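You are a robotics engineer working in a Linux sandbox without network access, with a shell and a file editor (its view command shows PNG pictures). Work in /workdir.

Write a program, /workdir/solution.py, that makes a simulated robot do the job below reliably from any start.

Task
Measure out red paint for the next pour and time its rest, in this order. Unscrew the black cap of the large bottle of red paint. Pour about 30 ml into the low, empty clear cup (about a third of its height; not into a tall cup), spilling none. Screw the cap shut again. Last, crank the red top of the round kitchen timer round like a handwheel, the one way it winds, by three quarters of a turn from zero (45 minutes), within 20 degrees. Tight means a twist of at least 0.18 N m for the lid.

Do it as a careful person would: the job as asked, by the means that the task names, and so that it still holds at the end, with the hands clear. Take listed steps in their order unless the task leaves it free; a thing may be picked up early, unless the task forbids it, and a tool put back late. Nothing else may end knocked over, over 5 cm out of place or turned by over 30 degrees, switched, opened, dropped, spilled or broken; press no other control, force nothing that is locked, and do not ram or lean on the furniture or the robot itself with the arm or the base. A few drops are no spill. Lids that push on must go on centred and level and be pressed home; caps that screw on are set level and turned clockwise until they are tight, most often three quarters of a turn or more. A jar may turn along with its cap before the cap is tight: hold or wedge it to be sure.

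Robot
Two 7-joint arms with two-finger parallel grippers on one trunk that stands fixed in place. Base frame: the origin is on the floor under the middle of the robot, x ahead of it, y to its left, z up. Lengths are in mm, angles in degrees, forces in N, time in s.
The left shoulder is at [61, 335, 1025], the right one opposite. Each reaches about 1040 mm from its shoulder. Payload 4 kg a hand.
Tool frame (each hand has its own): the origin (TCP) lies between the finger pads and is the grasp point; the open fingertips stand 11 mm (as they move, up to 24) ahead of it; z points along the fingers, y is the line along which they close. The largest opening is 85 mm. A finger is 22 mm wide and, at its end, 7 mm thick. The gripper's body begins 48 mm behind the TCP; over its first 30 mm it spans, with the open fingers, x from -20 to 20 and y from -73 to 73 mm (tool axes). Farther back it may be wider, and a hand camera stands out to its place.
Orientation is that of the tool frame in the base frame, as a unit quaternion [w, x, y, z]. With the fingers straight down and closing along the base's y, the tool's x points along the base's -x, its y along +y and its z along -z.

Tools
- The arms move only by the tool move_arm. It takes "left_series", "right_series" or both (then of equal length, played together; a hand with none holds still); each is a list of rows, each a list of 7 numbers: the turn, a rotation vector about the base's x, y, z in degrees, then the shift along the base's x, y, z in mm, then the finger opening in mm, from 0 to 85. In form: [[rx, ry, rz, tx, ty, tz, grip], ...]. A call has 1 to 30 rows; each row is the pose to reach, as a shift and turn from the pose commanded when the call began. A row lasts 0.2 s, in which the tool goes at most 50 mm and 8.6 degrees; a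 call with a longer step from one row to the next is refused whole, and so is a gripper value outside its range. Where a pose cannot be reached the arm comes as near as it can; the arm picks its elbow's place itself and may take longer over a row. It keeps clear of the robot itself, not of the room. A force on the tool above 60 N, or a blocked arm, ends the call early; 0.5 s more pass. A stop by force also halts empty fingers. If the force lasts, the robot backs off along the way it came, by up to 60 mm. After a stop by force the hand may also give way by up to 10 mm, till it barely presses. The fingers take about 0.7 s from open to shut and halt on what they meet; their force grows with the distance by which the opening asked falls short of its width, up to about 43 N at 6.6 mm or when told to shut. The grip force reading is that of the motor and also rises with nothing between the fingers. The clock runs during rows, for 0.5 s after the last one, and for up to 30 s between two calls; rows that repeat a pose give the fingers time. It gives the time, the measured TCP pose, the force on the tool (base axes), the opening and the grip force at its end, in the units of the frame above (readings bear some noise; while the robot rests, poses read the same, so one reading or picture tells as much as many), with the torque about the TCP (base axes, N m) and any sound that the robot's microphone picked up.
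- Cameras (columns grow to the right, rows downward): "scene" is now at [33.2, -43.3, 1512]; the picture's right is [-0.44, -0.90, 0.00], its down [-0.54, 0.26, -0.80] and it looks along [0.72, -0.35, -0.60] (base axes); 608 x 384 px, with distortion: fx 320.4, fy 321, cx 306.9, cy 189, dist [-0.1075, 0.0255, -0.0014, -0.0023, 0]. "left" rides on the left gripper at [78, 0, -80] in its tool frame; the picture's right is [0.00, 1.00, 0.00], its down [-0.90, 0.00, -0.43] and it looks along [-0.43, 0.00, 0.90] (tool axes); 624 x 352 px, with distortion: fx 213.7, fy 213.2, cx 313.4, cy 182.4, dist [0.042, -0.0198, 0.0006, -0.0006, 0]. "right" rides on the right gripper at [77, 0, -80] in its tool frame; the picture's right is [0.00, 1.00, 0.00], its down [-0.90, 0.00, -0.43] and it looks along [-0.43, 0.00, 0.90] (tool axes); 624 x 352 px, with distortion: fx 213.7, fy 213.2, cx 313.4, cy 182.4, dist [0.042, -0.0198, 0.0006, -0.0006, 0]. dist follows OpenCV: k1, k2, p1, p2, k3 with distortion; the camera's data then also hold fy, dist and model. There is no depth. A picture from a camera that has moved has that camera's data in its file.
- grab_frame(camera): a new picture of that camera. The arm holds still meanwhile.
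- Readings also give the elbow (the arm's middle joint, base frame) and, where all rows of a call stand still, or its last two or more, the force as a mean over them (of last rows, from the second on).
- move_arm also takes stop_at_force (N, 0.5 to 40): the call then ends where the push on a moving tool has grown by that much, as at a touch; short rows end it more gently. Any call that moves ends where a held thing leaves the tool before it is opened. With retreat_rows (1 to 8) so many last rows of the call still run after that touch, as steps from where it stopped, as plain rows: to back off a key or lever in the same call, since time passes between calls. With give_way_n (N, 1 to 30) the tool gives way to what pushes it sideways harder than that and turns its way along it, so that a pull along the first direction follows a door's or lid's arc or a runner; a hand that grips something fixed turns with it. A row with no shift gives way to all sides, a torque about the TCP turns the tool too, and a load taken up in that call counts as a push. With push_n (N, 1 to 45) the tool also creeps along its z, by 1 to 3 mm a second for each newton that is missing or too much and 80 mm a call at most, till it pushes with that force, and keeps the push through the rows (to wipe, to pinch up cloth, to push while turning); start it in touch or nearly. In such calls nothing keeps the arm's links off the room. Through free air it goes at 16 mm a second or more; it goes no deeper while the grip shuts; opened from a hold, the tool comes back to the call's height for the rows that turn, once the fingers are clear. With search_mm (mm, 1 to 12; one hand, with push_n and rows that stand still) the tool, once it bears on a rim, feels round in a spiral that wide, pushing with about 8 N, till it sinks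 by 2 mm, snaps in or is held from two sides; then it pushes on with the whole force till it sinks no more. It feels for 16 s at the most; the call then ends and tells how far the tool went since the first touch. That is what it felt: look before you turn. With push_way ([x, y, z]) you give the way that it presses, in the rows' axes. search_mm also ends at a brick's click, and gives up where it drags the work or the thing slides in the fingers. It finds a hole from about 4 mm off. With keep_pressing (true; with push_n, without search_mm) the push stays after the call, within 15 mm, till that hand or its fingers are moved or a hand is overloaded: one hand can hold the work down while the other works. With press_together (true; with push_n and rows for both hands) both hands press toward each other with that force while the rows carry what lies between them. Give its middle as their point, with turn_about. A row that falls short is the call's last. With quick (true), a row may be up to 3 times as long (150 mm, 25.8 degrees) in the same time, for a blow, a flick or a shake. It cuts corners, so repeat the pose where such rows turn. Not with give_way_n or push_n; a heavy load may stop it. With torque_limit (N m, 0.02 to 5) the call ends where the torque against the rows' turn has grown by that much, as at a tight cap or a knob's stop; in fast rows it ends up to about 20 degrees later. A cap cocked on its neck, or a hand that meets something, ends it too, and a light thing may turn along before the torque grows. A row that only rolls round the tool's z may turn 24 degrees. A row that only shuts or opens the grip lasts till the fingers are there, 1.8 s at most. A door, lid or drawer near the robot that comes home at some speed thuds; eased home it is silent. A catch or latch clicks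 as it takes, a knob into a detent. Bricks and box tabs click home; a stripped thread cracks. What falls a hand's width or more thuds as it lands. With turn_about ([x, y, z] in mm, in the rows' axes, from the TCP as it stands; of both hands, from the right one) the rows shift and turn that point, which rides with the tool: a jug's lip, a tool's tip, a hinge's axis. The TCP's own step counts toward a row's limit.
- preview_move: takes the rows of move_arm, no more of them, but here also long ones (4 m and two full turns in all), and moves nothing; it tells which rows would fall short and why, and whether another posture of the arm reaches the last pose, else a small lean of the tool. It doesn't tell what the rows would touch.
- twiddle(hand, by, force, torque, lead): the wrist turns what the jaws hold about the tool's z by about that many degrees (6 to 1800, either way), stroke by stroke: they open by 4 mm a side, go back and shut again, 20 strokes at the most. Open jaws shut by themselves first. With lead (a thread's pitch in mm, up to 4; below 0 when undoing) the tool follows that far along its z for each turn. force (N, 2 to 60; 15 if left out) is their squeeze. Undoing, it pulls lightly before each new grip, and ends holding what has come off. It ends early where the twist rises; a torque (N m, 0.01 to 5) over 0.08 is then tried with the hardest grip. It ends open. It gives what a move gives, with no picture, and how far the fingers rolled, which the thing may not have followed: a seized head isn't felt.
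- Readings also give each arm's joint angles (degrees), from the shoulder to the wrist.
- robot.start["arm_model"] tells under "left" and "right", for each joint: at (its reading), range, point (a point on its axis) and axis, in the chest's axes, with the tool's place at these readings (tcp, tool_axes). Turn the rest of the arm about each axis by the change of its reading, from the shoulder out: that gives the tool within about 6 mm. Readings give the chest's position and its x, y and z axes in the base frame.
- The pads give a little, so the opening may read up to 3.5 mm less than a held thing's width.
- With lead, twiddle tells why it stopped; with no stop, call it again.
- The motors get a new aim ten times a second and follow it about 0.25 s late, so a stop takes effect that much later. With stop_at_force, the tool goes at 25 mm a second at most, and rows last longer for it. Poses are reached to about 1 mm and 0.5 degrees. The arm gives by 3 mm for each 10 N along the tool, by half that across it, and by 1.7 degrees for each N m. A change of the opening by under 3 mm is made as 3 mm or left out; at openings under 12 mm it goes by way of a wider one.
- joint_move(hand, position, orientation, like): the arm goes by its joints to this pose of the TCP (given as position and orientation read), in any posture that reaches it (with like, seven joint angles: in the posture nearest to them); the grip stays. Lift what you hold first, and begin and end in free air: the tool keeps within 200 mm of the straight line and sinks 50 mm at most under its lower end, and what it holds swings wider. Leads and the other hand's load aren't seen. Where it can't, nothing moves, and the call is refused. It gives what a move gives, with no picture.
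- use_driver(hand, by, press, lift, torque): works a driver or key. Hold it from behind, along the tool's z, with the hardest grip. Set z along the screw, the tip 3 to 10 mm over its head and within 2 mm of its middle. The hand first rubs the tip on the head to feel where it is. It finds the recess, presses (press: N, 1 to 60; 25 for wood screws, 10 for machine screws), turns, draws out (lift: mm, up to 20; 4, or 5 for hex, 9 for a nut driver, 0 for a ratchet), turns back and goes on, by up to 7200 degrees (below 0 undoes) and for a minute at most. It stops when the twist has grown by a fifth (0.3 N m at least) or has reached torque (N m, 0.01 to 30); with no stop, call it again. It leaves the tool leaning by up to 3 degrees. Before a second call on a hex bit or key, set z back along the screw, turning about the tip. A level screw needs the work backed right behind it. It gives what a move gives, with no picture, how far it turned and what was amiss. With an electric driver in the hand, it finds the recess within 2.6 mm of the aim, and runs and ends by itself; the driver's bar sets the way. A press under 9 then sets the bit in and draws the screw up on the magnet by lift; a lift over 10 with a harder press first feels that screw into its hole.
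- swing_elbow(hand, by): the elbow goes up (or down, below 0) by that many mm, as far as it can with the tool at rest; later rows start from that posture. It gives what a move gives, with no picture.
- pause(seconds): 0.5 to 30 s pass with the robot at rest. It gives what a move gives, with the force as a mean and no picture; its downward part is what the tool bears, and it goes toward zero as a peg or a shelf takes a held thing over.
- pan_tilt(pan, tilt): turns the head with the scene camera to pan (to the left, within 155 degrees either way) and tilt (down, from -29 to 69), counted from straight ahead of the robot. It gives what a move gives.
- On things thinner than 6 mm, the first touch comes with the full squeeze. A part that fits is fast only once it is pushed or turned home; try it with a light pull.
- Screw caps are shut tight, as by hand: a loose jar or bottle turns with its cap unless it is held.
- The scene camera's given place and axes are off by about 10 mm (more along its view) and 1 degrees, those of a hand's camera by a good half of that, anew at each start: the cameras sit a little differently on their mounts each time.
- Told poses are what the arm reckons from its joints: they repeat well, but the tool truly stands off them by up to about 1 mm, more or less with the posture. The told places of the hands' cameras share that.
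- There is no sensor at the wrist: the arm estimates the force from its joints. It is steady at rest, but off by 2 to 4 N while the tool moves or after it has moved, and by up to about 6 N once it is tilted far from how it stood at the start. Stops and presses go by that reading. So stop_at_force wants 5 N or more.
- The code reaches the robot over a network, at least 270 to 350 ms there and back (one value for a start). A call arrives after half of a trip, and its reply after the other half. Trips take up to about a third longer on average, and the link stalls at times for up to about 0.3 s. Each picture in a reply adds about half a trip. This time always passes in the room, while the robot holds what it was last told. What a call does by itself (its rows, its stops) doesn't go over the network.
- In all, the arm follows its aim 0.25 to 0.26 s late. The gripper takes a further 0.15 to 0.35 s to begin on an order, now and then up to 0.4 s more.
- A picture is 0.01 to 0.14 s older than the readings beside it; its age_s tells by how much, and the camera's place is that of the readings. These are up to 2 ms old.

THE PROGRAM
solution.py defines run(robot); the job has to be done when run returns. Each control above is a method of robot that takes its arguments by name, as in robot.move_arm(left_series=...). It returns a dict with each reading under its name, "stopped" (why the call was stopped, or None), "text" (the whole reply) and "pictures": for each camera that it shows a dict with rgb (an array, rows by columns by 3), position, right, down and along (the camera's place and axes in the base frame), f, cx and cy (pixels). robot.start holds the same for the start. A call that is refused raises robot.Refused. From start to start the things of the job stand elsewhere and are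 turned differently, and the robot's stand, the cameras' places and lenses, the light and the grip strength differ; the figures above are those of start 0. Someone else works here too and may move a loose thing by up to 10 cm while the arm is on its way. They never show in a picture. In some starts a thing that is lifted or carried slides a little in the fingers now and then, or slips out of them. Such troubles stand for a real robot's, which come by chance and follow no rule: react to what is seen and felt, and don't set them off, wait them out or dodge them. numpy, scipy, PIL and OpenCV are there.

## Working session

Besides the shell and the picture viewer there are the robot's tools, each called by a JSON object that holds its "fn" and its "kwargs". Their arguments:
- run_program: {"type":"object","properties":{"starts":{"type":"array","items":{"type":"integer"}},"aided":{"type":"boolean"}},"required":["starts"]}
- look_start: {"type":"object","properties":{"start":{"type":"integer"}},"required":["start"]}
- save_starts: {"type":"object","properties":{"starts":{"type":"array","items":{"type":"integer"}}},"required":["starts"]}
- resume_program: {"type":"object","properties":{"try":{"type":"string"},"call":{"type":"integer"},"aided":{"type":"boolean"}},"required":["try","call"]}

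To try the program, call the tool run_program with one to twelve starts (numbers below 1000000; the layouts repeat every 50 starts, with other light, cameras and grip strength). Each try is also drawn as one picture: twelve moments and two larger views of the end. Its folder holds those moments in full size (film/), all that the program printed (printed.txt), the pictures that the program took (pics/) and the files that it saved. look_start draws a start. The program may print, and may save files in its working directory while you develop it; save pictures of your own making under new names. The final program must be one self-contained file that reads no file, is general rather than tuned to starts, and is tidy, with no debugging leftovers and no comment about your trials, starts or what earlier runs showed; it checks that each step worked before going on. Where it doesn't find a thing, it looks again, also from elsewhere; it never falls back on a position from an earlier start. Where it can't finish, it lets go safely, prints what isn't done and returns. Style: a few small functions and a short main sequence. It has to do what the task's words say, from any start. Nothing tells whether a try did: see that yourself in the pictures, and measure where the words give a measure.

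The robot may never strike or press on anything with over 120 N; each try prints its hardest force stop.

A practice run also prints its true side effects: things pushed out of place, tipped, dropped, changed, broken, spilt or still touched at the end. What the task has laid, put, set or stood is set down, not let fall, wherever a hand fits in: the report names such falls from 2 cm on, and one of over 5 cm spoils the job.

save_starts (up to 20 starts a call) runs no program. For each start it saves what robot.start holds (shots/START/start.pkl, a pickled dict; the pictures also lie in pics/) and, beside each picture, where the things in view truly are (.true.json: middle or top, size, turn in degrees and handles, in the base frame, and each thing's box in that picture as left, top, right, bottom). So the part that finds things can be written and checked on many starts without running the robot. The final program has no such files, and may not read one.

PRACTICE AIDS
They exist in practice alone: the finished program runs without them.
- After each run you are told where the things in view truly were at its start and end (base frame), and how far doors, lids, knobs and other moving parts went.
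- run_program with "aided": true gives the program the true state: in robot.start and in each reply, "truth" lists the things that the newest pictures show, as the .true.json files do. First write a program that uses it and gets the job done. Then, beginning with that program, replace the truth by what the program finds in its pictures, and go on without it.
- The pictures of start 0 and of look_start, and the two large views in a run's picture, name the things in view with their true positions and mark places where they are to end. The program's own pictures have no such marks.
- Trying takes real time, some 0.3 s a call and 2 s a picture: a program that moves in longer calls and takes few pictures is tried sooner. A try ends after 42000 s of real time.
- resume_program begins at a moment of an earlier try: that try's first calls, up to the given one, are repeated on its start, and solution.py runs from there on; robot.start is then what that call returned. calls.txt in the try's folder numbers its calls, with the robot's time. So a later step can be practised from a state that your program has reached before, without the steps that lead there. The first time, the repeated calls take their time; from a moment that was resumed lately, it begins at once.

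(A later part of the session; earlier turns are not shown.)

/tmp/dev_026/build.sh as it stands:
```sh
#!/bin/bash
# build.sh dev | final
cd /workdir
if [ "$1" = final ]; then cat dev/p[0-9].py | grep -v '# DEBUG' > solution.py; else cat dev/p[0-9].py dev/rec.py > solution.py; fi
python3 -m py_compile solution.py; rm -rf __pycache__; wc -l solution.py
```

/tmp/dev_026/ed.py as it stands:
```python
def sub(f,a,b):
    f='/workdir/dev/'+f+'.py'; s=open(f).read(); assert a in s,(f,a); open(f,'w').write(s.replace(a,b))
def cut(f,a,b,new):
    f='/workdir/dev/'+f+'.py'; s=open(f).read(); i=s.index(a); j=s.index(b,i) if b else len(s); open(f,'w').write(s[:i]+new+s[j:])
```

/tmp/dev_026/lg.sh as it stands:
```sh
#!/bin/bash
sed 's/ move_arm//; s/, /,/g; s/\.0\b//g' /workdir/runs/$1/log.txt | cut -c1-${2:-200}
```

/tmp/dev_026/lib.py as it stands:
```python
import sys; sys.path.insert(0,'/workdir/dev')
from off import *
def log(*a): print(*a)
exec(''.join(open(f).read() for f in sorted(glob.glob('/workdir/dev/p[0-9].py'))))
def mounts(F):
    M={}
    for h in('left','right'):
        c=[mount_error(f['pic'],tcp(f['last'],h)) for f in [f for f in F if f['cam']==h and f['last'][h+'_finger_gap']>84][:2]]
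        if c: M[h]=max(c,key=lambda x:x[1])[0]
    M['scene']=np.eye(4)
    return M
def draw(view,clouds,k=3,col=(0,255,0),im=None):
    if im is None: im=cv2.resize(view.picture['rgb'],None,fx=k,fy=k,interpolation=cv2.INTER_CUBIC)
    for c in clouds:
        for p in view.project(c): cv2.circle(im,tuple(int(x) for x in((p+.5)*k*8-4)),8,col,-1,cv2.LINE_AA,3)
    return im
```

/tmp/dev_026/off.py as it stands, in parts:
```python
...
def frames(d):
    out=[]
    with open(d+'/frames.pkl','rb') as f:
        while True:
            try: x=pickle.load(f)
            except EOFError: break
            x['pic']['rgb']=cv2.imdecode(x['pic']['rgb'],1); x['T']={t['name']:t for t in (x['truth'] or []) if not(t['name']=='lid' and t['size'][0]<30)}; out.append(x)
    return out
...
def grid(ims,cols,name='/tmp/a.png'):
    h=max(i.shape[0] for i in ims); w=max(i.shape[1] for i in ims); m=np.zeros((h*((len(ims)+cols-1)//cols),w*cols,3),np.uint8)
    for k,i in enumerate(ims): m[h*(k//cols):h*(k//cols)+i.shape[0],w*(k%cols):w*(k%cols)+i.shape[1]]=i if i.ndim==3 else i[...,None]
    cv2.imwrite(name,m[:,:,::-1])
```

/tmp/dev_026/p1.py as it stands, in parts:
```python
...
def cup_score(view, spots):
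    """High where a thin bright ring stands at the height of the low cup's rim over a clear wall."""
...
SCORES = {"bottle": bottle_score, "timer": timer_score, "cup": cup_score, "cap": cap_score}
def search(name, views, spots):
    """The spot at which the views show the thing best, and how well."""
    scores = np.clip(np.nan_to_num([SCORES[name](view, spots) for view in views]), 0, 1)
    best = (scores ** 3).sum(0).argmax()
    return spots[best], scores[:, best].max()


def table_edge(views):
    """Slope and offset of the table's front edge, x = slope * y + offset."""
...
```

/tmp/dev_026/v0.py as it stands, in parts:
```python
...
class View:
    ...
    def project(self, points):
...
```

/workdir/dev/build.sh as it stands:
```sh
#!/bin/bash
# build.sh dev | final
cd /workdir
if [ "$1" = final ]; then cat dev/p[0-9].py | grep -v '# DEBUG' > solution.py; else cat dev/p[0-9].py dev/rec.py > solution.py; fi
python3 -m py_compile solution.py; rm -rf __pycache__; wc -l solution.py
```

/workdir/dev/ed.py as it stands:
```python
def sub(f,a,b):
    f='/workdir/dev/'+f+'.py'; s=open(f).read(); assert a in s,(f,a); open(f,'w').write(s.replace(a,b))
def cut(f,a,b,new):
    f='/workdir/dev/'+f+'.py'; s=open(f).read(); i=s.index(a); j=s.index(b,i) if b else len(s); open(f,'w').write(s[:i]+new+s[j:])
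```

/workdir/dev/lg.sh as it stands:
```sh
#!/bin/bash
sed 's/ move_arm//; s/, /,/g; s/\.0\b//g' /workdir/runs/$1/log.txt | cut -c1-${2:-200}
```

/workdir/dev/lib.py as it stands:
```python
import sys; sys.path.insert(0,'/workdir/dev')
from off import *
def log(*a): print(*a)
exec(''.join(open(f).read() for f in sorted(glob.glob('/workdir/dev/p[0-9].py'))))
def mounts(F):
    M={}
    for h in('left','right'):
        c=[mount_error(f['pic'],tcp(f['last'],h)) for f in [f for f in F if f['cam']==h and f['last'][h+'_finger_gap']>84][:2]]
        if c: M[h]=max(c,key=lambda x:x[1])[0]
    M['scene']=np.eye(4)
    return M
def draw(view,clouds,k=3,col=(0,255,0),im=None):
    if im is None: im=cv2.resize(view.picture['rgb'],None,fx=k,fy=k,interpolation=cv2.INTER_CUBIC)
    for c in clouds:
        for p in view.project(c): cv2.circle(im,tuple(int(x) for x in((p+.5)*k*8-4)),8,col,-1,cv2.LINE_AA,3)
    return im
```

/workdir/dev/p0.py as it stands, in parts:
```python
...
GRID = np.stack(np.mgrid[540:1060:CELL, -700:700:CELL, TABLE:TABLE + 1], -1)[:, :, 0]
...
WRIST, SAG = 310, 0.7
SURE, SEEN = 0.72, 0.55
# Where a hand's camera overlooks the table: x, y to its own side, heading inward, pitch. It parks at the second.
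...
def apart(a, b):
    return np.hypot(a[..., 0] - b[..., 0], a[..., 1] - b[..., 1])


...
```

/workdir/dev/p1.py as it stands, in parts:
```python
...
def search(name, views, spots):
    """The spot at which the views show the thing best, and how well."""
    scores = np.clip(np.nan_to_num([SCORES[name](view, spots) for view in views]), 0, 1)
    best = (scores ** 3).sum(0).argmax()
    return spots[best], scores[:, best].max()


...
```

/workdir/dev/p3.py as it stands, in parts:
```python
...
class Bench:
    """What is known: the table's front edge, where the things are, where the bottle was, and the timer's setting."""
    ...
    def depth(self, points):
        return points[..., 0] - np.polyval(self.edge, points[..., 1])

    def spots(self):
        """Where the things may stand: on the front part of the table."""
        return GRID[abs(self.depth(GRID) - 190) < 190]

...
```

```bash
cd /workdir; dev/lg.sh 039_start66 200 | sed -n '/^#108 /,$p' | grep -B1 "truth.*large" | grep -v "^--" | cut -c1-150 | head -50; cat dev/off.py; cat dev/tcup.py | head -40
```

```text
import pickle,glob,numpy as np,cv2,sys
from scipy.spatial.transform import Rotation
np.set_printoptions(precision=2,suppress=True,linewidth=170)
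def frames(d):
    out=[]
    with open(d+'/frames.pkl','rb') as f:
        while True:
            try: x=pickle.load(f)
            except EOFError: break
            x['pic']['rgb']=cv2.imdecode(x['pic']['rgb'],1); x['T']={t['name']:t for t in (x['truth'] or []) if not(t['name']=='lid' and t['size'][0]<30)}; out.append(x)
    return out
def tcp(r,h):
    T=np.eye(4); w,x,y,z=r[h+'_orientation']; T[:3,:3]=Rotation.from_quat([x,y,z,w]).as_matrix(); T[:3,3]=r[h+'_position']; return T
def grid(ims,cols,name='/tmp/a.png'):
    h=max(i.shape[0] for i in ims); w=max(i.shape[1] for i in ims); m=np.zeros((h*((len(ims)+cols-1)//cols),w*cols,3),np.uint8)
    for k,i in enumerate(ims): m[h*(k//cols):h*(k//cols)+i.shape[0],w*(k%cols):w*(k%cols)+i.shape[1]]=i if i.ndim==3 else i[...,None]
    cv2.imwrite(name,m[:,:,::-1])
exec(open('dev/lib.py').read())
ims=[]
for d in sys.argv[1:]:
    F=frames(d); M=mounts(F)
    P=[f for f in F if 'dose' in f['who'] and 'in_hand' not in f['who']]
    if not P: continue
    f=P[-1]; v=View(f['pic'],M[f['cam']]); c=fit_parts(View(P[0]['pic'],M[f['cam']]),['rim'],place([*f['T']['clean paint cup']['centre'][:2],780]),STANDING,(4,3,2))[0][:3,3]
    print(d,round(paint_in(v,c),1))
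    im=draw(v,[c+ring(27.6,15.5,range(0,360,15)),c+ring(*CUP_RIM,range(0,360,15))],6); p=(v.project(c+25*UP)*6).astype(int)
    ims.append(im[p[1]-200:p[1]+170,p[0]-210:p[0]+210])
grid(ims,4 if len(ims)>6 else 3)
```

```bash
cd /workdir; cat > /tmp/a.py <<'E'
import sys; sys.path.insert(0,'/workdir/dev')
from lib import *
F=frames('039_start58') if 'frames' in globals() else None
S=[f for f in F if f['who'].startswith('survey>look')]
print([(f['n'],f['cam']) for f in S])
M=mounts(S)
ims=[]
for f in S:
    v=View(f['pic'],M[f['cam']])
    spot=np.array([908,-303,780.])
    near=GRID[apart(GRID,spot)<15]
    print(f['n'],f['cam'],search('cup',[v],near))
    im=cv2.resize(v.picture['rgb'],None,fx=1.3,fy=1.3)
    p=v.project(spot+[0,0,30])*1.3
    cv2.circle(im,tuple(int(x) for x in p),45,(0,255,0),1)
    ims.append(im)
im=np.vstack([np.hstack(ims[i:i+2]) for i in range(0,len(ims),2)])
cv2.imwrite('/tmp/a.png',im[...,::-1])
E
python3 /tmp/a.py
```

```text
Traceback (most recent call last):
  File "/tmp/a.py", line 3, in <module>
    F=frames('039_start58') if 'frames' in globals() else None
      ~~~~~~^^^^^^^^^^^^^^^
  File "/workdir/dev/off.py", line 6, in frames
    with open(d+'/frames.pkl','rb') as f:
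         ~~~~^^^^^^^^^^^^^^^^^^^^^^
FileNotFoundError: [Errno 2] No such file or directory: '039_start58/frames.pkl'
```

```bash
cd /workdir; sed -i "s#frames('039#frames('runs/039#" /tmp/a.py; python3 /tmp/a.py; dev/lg.sh 039_start66 200 | sed -n '/^#110 /,$p' | grep -B1 "truth.*large" | grep -v "^--" | cut -c1-130 | head -50
```

```text
[(10, 'left'), (12, 'left'), (14, 'right'), (16, 'right'), (18, 'left'), (20, 'left'), (25, 'right'), (27, 'right')]
10 left (array([ 907.5, -302.5,  780. ]), np.float32(0.47363248))
12 left (array([ 895., -310.,  780.]), np.float32(0.0))
14 right (array([ 910. , -302.5,  780. ]), np.float32(0.53479016))
16 right (array([ 910., -300.,  780.]), np.float32(0.64796054))
18 left (array([ 910. , -302.5,  780. ]), np.float32(0.50369686))
20 left (array([ 910. , -302.5,  780. ]), np.float32(0.46476993))
25 right (array([ 910., -300.,  780.]), np.float32(0.7253735))
27 right (array([ 897.5, -295. ,  780. ]), np.float32(0.17531712))
#115 t=232.6 close_bottle>present>carry left p=[880.4,199.6,899.2] F=[1,3,-1.7] T=[-0.2,0.15,-0.62] gap=49.2 J=[-22,74,-45,86,20,-
#115   truth large p [880,198,901] y-37 t0 
#117 t=239.2 close_bottle>present>carry left p=[715.9,-260,899.4] F=[0.9,2.8,-2.8] T=[-0.33,-0.05,-0.51] gap=49.2 J=[20,78,-47,75,
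#117   truth large p [715,-261,902] y-59 t0 
#118   truth large p [714,-262,902] y-59 t0 
#119 t=243.2 close_bottle>present>set_down left p=[715.1,-260.9,851.8] F=[0.1,2.5,-2.3] T=[-0.3,-0.06,-0.34] gap=49.2 J=[20,83,-46
#119   truth large p [714,-262,854] y-59 t0 
#134 t=279.2 close_bottle>seat_cap right p=[713.2,-260.4,937.9] F=[0.1,-0.6,0.2] T=[0.08,-0.02,0.21] gap=36 J=[10,54,13,40,-10,86,
#134   truth large p [714,-261,854] y-58 t0 ; lid [713,-261,924] y-113 t0 
#144 t=327.4 put_back>carry left p=[715.1,-259.3,899.9] F=[0.3,2.6,-3.9] T=[-0.37,0,-0.54] gap=48.8 J=[20,77,-46,76,2,-46,44] 
#144   truth large p [714,-261,902] y-58 t0 ; lid [714,-260,969] y-24 t0 
#146 t=333.7 put_back>carry left p=[860.1,180.6,899.3] F=[0.3,3.6,-2.3] T=[-0.28,-0.01,-1.01] gap=48.8 J=[-2,73,-41,87,-20,-72,46]
#146   truth large p [860,179,902] y-10 t0 ; lid [859,179,969] y25 t0 
#147   truth large p [860,178,902] y-10 t0 
#148 t=337.3 put_back>carry left p=[697.1,324.7,899.6] F=[0.9,4.5,-0.8] T=[-0.34,0.05,-1.05] gap=48.8 J=[-6,69,-43,113,-37,-105,33
#148   truth large p [697,323,901] y13 t0 ; lid [697,323,968] y48 t0 
#149   truth large p [698,322,902] y13 t0 ; lid [697,323,969] y48 t0 
#150 t=341.4 put_back>set_down left p=[698.1,324.7,852.3] F=[0.5,4.5,2.7] T=[-0.14,0.01,-1.02] gap=48.8 J=[-2,74,-36,110,-37,-104,
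#150   truth large p [698,323,854] y13 t0 ; lid [698,323,921] y48 t0 
#151 t=343.9 put_back>set_down>open left p=[698,324.5,852.2] F=[-0.1,3.9,0.6] T=[-0.22,-0.03,-1.08] gap=70.4 J=[-2,74,-36,111,-37,
#151   truth large p [698,322,854] y13 t0 ; lid [698,322,921] y48 t0 
```

View /tmp/a.png

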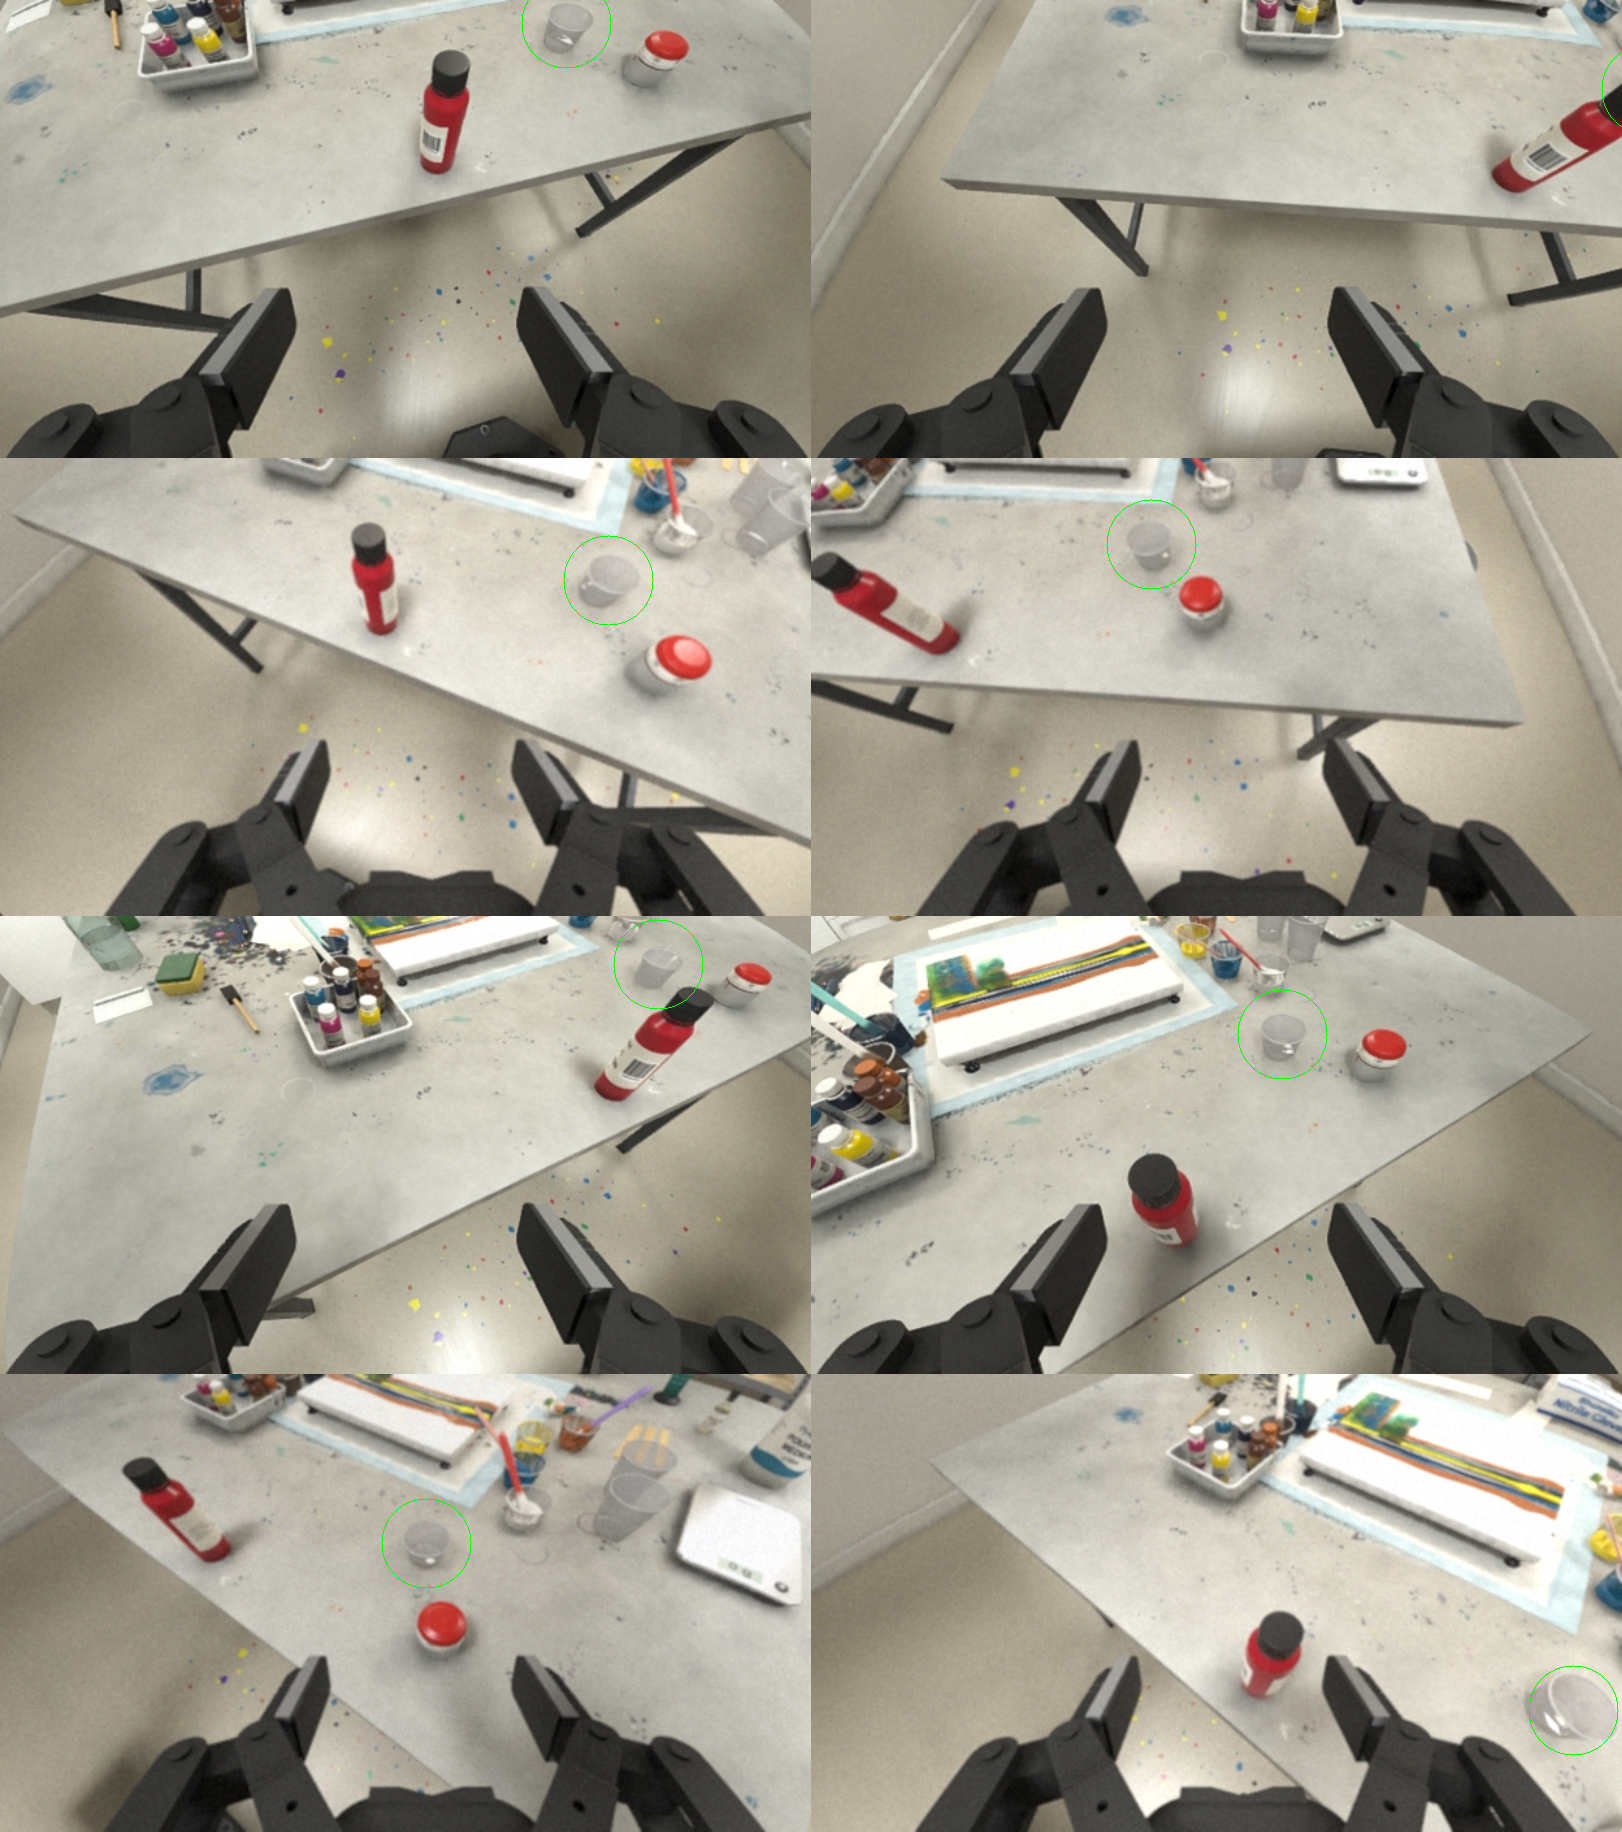

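```bash
cd /workdir; cat > dev/tmargin.py <<'E'
import sys; sys.path.insert(0,'/workdir/dev')
from lib import *
from multiprocessing import Pool
def one(d):
    F=frames(d)
    S=[f for f in F if f['who'].startswith('survey>look') and f['n']<32]
    if not S: return d
    M=mounts(S); V=[View(f['pic'],M[f['cam']]) for f in S]
    b=Bench(); b.edge=table_edge(V[:4]); sp=b.spots(); out=d
    for n in sorted({4,len(V)}):
        sc=np.clip(np.nan_to_num([cup_score(v,sp) for v in V[:n]]),0,1); t=(sc**3).sum(0); i=t.argmax()
        o=np.where(apart(sp,sp[i])>50,t,0).argmax()
        out+=f'  |{n} best {sp[i][:2]} d{b.depth(sp[i]):.0f} {t[i]:.2f} {sc[:,i].max():.2f}  other d{b.depth(sp[o]):.0f} {t[o]:.2f} {sc[:,o].max():.2f}'
    return out
with Pool(6) as p:
    for r in p.map(one,sys.argv[1:]): print(r)
E
nproc; python3 dev/tmargin.py runs/039* runs/038* runs/026*
```

```text
2
runs/039_start106  |4 best [800.  -67.5] d164 2.12 0.96  other d320 0.27 0.65
runs/039_start50  |4 best [ 682.5 -327.5] d45 1.94 0.94  other d325 0.23 0.61
runs/039_start53  |4 best [ 745.  -152.5] d92 1.17 0.84  other d321 0.19 0.58
runs/039_start55  |4 best [920. -35.] d226 1.80 1.00  other d192 0.11 0.47
runs/039_start58  |4 best [ 910. -300.] d258 0.38 0.65  other d321 0.17 0.56  |8 best [ 910. -300.] d258 0.83 0.73  other d333 0.19 0.57
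runs/039_start60  |4 best [ 635.  -137.5] d46 2.86 1.00  other d332 0.26 0.64
runs/039_start61  |4 best [ 882.5 -132.5] d222 2.66 1.00  other d325 0.20 0.59
runs/039_start62  |4 best [815. -10.] d207 1.49 0.94  other d330 0.23 0.61
runs/039_start63  |4 best [770. 105.] d162 2.47 1.00  other d348 0.14 0.52
runs/039_start64  |4 best [870.  35.] d202 1.10 0.96  other d319 0.26 0.64
runs/039_start65  |4 best [ 772.5 -162.5] d179 1.99 0.95  other d327 0.22 0.61
runs/039_start66  |4 best [747.5 147.5] d97 2.36 0.94  other d329 0.18 0.56
runs/038_start17  |4 best [752.5 -10. ] d76 2.09 0.92  other d325 0.23 0.61
runs/038_start19  |4 best [ 687.5 -332.5] d61 1.96 0.97  other d320 0.24 0.62
runs/038_start26  |4 best [832.5  92.5] d218 2.43 1.00  other d324 0.23 0.61  |8 best [832.5  92.5] d218 4.56 1.00  other d324 0.23 0.61
runs/038_start28  |4 best [675.  -17.5] d80 2.69 0.99  other d328 0.21 0.59
runs/038_start51  |4 best [722.5   7.5] d102 2.38 0.96  other d324 0.23 0.61
runs/038_start52  |4 best [795.  50.] d133 1.89 1.00  other d361 0.21 0.58
runs/038_start54  |4 best [712.5 -45. ] d76 1.68 0.97  other d324 0.18 0.57
runs/038_start56  |4 best [800.  -67.5] d164 2.12 1.00  other d323 0.20 0.58
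runs/038_start57  |4 best [767.5  75. ] d91 1.84 0.94  other d239 0.21 0.59
runs/038_start59  |4 best [855. -80.] d216 0.87 0.95  other d325 0.24 0.62
runs/038_start68  |4 best [ 872.5 -200. ] d224 0.72 0.72  other d305 0.12 0.49  |8 best [ 870. -200.] d221 1.72 0.96  other d362 0.13 0.49
runs/038_start70  |4 best [817.5  22.5] d165 2.39 1.00  other d326 0.20 0.58
runs/026_start20  |4 best [817.5  20. ] d165 0.99 0.91  other d327 0.23 0.61
runs/026_start21  |4 best [905.  112.5] d230 1.66 0.98  other d324 0.21 0.59
runs/026_start22  |4 best [655.   77.5] d48 2.07 1.00  other d353 0.17 0.55
runs/026_start23  |4 best [920. -10.] d243 1.74 0.94  other d318 0.22 0.60  |8 best [920. -10.] d243 3.71 1.00  other d318 0.22 0.60
runs/026_start24  |4 best [740. 150.] d140 2.33 1.00  other d334 0.20 0.59
runs/026_start25  |4 best [ 882.5 -265. ] d250 1.68 0.97  other d233 0.20 0.50
runs/026_start26  |4 best [832.5  92.5] d218 2.30 0.98  other d324 0.24 0.62  |8 best [832.5  92.5] d218 4.18 0.98  other d324 0.24 0.62
runs/026_start27  |4 best [800. -20.] d121 1.95 0.99  other d326 0.17 0.55
runs/026_start28  |4 best [675.  -17.5] d78 2.69 0.99  other d329 0.26 0.64
runs/026_start29  |4 best [800. -35.] d155 2.28 1.00  other d325 0.20 0.59
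runs/026_start3  |4 best [ 747.5 -152.5] d93 1.91 0.89  other d317 0.22 0.60
runs/026_start5  |4 best [920.  -32.5] d226 2.15 0.95  other d192 0.13 0.51
```

```bash
cd /workdir; cat > dev/tmargin.py <<'E'
import sys; sys.path.insert(0,'/workdir/dev')
from lib import *
from multiprocessing import Pool
def one(d):
    F=frames(d)
    S=[f for f in F if f['who'].startswith('survey>look') and f['n']<32]
    if not S: return d
    M=mounts(S); V=[View(f['pic'],M[f['cam']]) for f in S]
    b=Bench(); b.edge=table_edge(V[:4]); sp=b.spots(); out=d[5:].ljust(13)
    for n in sorted({4,len(V)}):
      out+=f' |{n}'
      for name in SCORES:
        sc=np.clip(np.nan_to_num([SCORES[name](v,sp) for v in V[:n]]),0,1); t=(sc**3).sum(0)**(1/3); i=t.argmax()
        o=np.where(apart(sp,sp[i])>50,t,0).argmax()
        out+=f'  {name[:3]} {t[i]:.2f}/{t[o]:.2f}'
    return out
with Pool(2) as p:
    for r in p.map(one,sys.argv[1:]): print(r)
E
python3 dev/tmargin.py runs/039* runs/038* runs/026_start2[36]
```

```text
039_start106  |4  bot 1.29/0.19  tim 1.42/0.75  cup 1.28/0.65  cap 0.73/0.67
039_start50   |4  bot 1.44/0.17  tim 1.24/0.71  cup 1.25/0.61  cap 0.69/0.62
039_start53   |4  bot 1.15/0.30  tim 1.40/0.74  cup 1.05/0.58  cap 0.67/0.65
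039_start55   |4  bot 1.21/0.00  tim 1.37/0.66  cup 1.22/0.48  cap 0.80/0.64
039_start58   |4  bot 1.29/0.33  tim 1.28/0.76  cup 0.72/0.56  cap 0.64/0.64 |8  bot 1.53/0.56  tim 1.61/0.76  cup 0.94/0.57  cap 0.72/0.70
039_start60   |4  bot 1.26/0.32  tim 1.23/0.76  cup 1.42/0.64  cap 0.64/0.64
039_start61   |4  bot 1.18/0.31  tim 1.41/0.83  cup 1.39/0.59  cap 0.71/0.67
039_start62   |4  bot 1.05/0.07  tim 1.34/0.89  cup 1.14/0.61  cap 0.63/0.60
039_start63   |4  bot 1.17/0.02  tim 1.49/0.89  cup 1.35/0.52  cap 0.70/0.63
039_start64   |4  bot 1.02/0.54  tim 1.40/0.89  cup 1.03/0.64  cap 0.70/0.70
039_start65   |4  bot 1.12/0.17  tim 1.39/0.83  cup 1.26/0.61  cap 0.68/0.62
039_start66   |4  bot 1.11/0.02  tim 1.27/0.88  cup 1.33/0.56  cap 0.69/0.69
038_start17   |4  bot 1.27/0.19  tim 1.26/0.70  cup 1.28/0.61  cap 0.69/0.60
038_start19   |4  bot 1.19/0.34  tim 1.38/0.77  cup 1.25/0.62  cap 0.70/0.68
038_start26   |4  bot 0.71/0.17  tim 1.41/0.76  cup 1.34/0.61  cap 0.66/0.60 |8  bot 1.30/0.38  tim 1.71/0.76  cup 1.66/0.61  cap 0.73/0.72
038_start28   |4  bot 1.23/0.17  tim 1.36/0.88  cup 1.39/0.59  cap 0.71/0.60
038_start51   |4  bot 1.35/0.08  tim 1.35/0.71  cup 1.33/0.61  cap 0.73/0.68
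038_start52   |4  bot 1.15/0.25  tim 1.36/0.76  cup 1.24/0.60  cap 0.66/0.66
038_start54   |4  bot 1.17/0.22  tim 1.30/0.82  cup 1.19/0.57  cap 0.67/0.63
038_start56   |4  bot 1.36/0.19  tim 1.41/0.75  cup 1.28/0.58  cap 0.70/0.67
038_start57   |4  bot 1.24/0.36  tim 1.38/0.68  cup 1.23/0.60  cap 0.69/0.69
038_start59   |4  bot 1.14/0.19  tim 1.15/0.73  cup 0.95/0.62  cap 0.70/0.67
038_start68   |4  bot 1.01/0.32  tim 1.54/0.89  cup 0.90/0.49  cap 0.71/0.66 |8  bot 1.12/1.07  tim 1.95/0.89  cup 1.20/0.50  cap 0.71/0.70
038_start70   |4  bot 1.29/0.31  tim 1.41/0.62  cup 1.34/0.58  cap 0.61/0.58
026_start23   |4  bot 0.87/0.05  tim 1.32/0.76  cup 1.20/0.60  cap 0.71/0.62 |8  bot 1.26/0.66  tim 1.65/0.76  cup 1.55/0.60  cap 0.81/0.70
026_start26   |4  bot 0.69/0.17  tim 1.41/0.76  cup 1.32/0.62  cap 0.68/0.62 |8  bot 1.26/0.38  tim 1.73/0.76  cup 1.61/0.62  cap 0.76/0.72
```

```bash
cd /workdir; python3 - <<'E'
import sys; sys.path.insert(0,'dev')
from ed import *
sub('p1','''    scores = np.clip(np.nan_to_num([SCORES[name](view, spots) for view in views]), 0, 1)
    best = (scores ** 3).sum(0).argmax()
    return spots[best], scores[:, best].max()
''','''    scores = np.clip(np.nan_to_num([SCORES[name](view, spots) for view in views]), 0, 1)
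    evidence = np.linalg.norm(scores, 3, axis=0)
    return spots[evidence.argmax()], evidence.max()
''')
sub('p0','SURE, SEEN = 0.72, 0.55','SURE, SEEN = 0.92, 0.66')
E
cat > /tmp/a.py <<'E'
import sys; sys.path.insert(0,'/workdir/dev')
from lib import *
ims=[]
for d in ('039_start64','038_start56'):
    F=frames('runs/'+d)
    for f in F:
        if 'inspect_cap' in f['who'] and 'look' in f['who']:
            print(d,f['n'],f['cam'],f['T'].get('lid'))
            ims.append(cv2.resize(f['pic']['rgb'],None,fx=1.5,fy=1.5,interpolation=cv2.INTER_CUBIC))
grid(ims,2)
E
python3 /tmp/a.py
```

```text
039_start64 193 right {'name': 'lid', 'centre': [723.0, -341.0, 790.0], 'size': [36.0, 36.0, 21.0], 'yaw': 37.0, 'tilt': 180, 'foot_top_z': [780.0, 801.0]}
039_start64 241 right {'name': 'lid', 'centre': [714.0, 99.0, 790.0], 'size': [36.0, 36.0, 21.0], 'yaw': 8.0, 'tilt': 0, 'foot_top_z': [780.0, 801.0]}
038_start56 164 right {'name': 'lid', 'centre': [759.0, -450.0, 790.0], 'size': [36.0, 36.0, 21.0], 'yaw': -148.0, 'tilt': 180, 'foot_top_z': [780.0, 801.0]}
038_start56 223 left {'name': 'lid', 'centre': [701.0, 101.0, 790.0], 'size': [36.0, 36.0, 21.0], 'yaw': 136.0, 'tilt': 0, 'foot_top_z': [780.0, 801.0]}
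```

View /tmp/a.png

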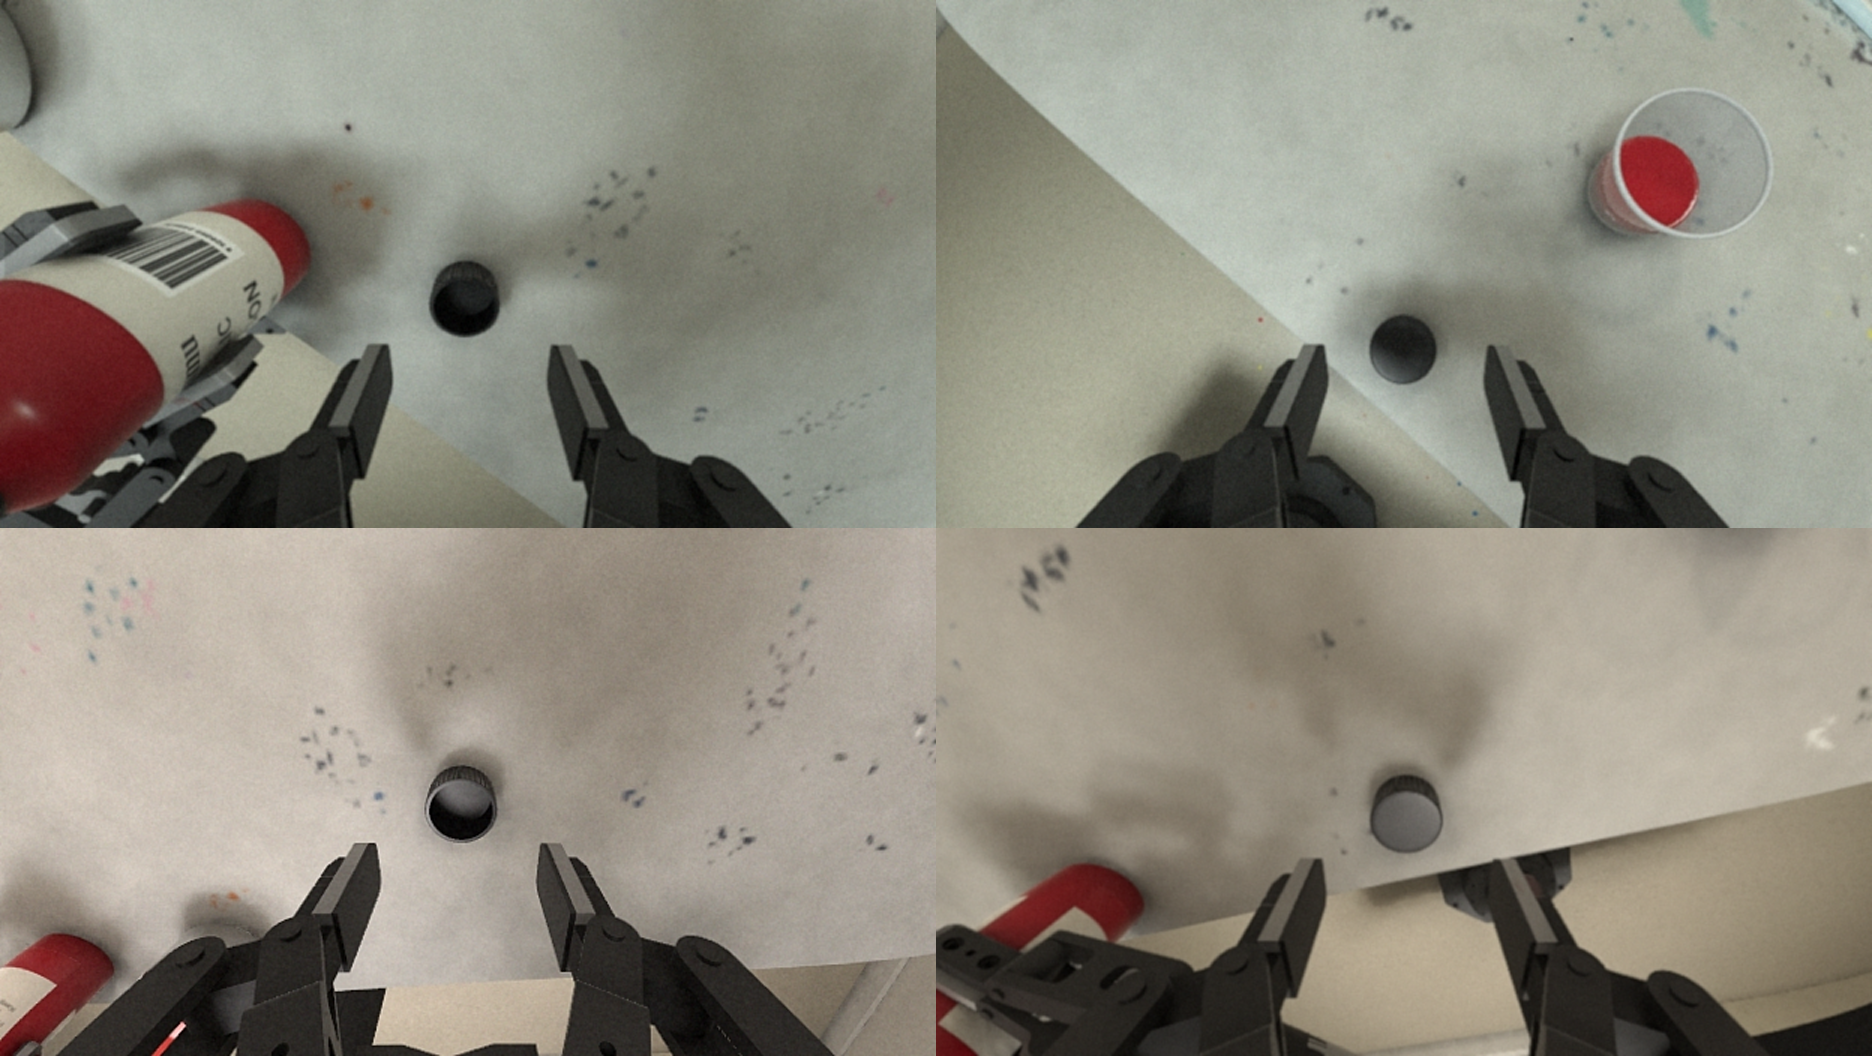

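```bash
cd /workdir; dev/build.sh dev
```

```text
1110 solution.py
```

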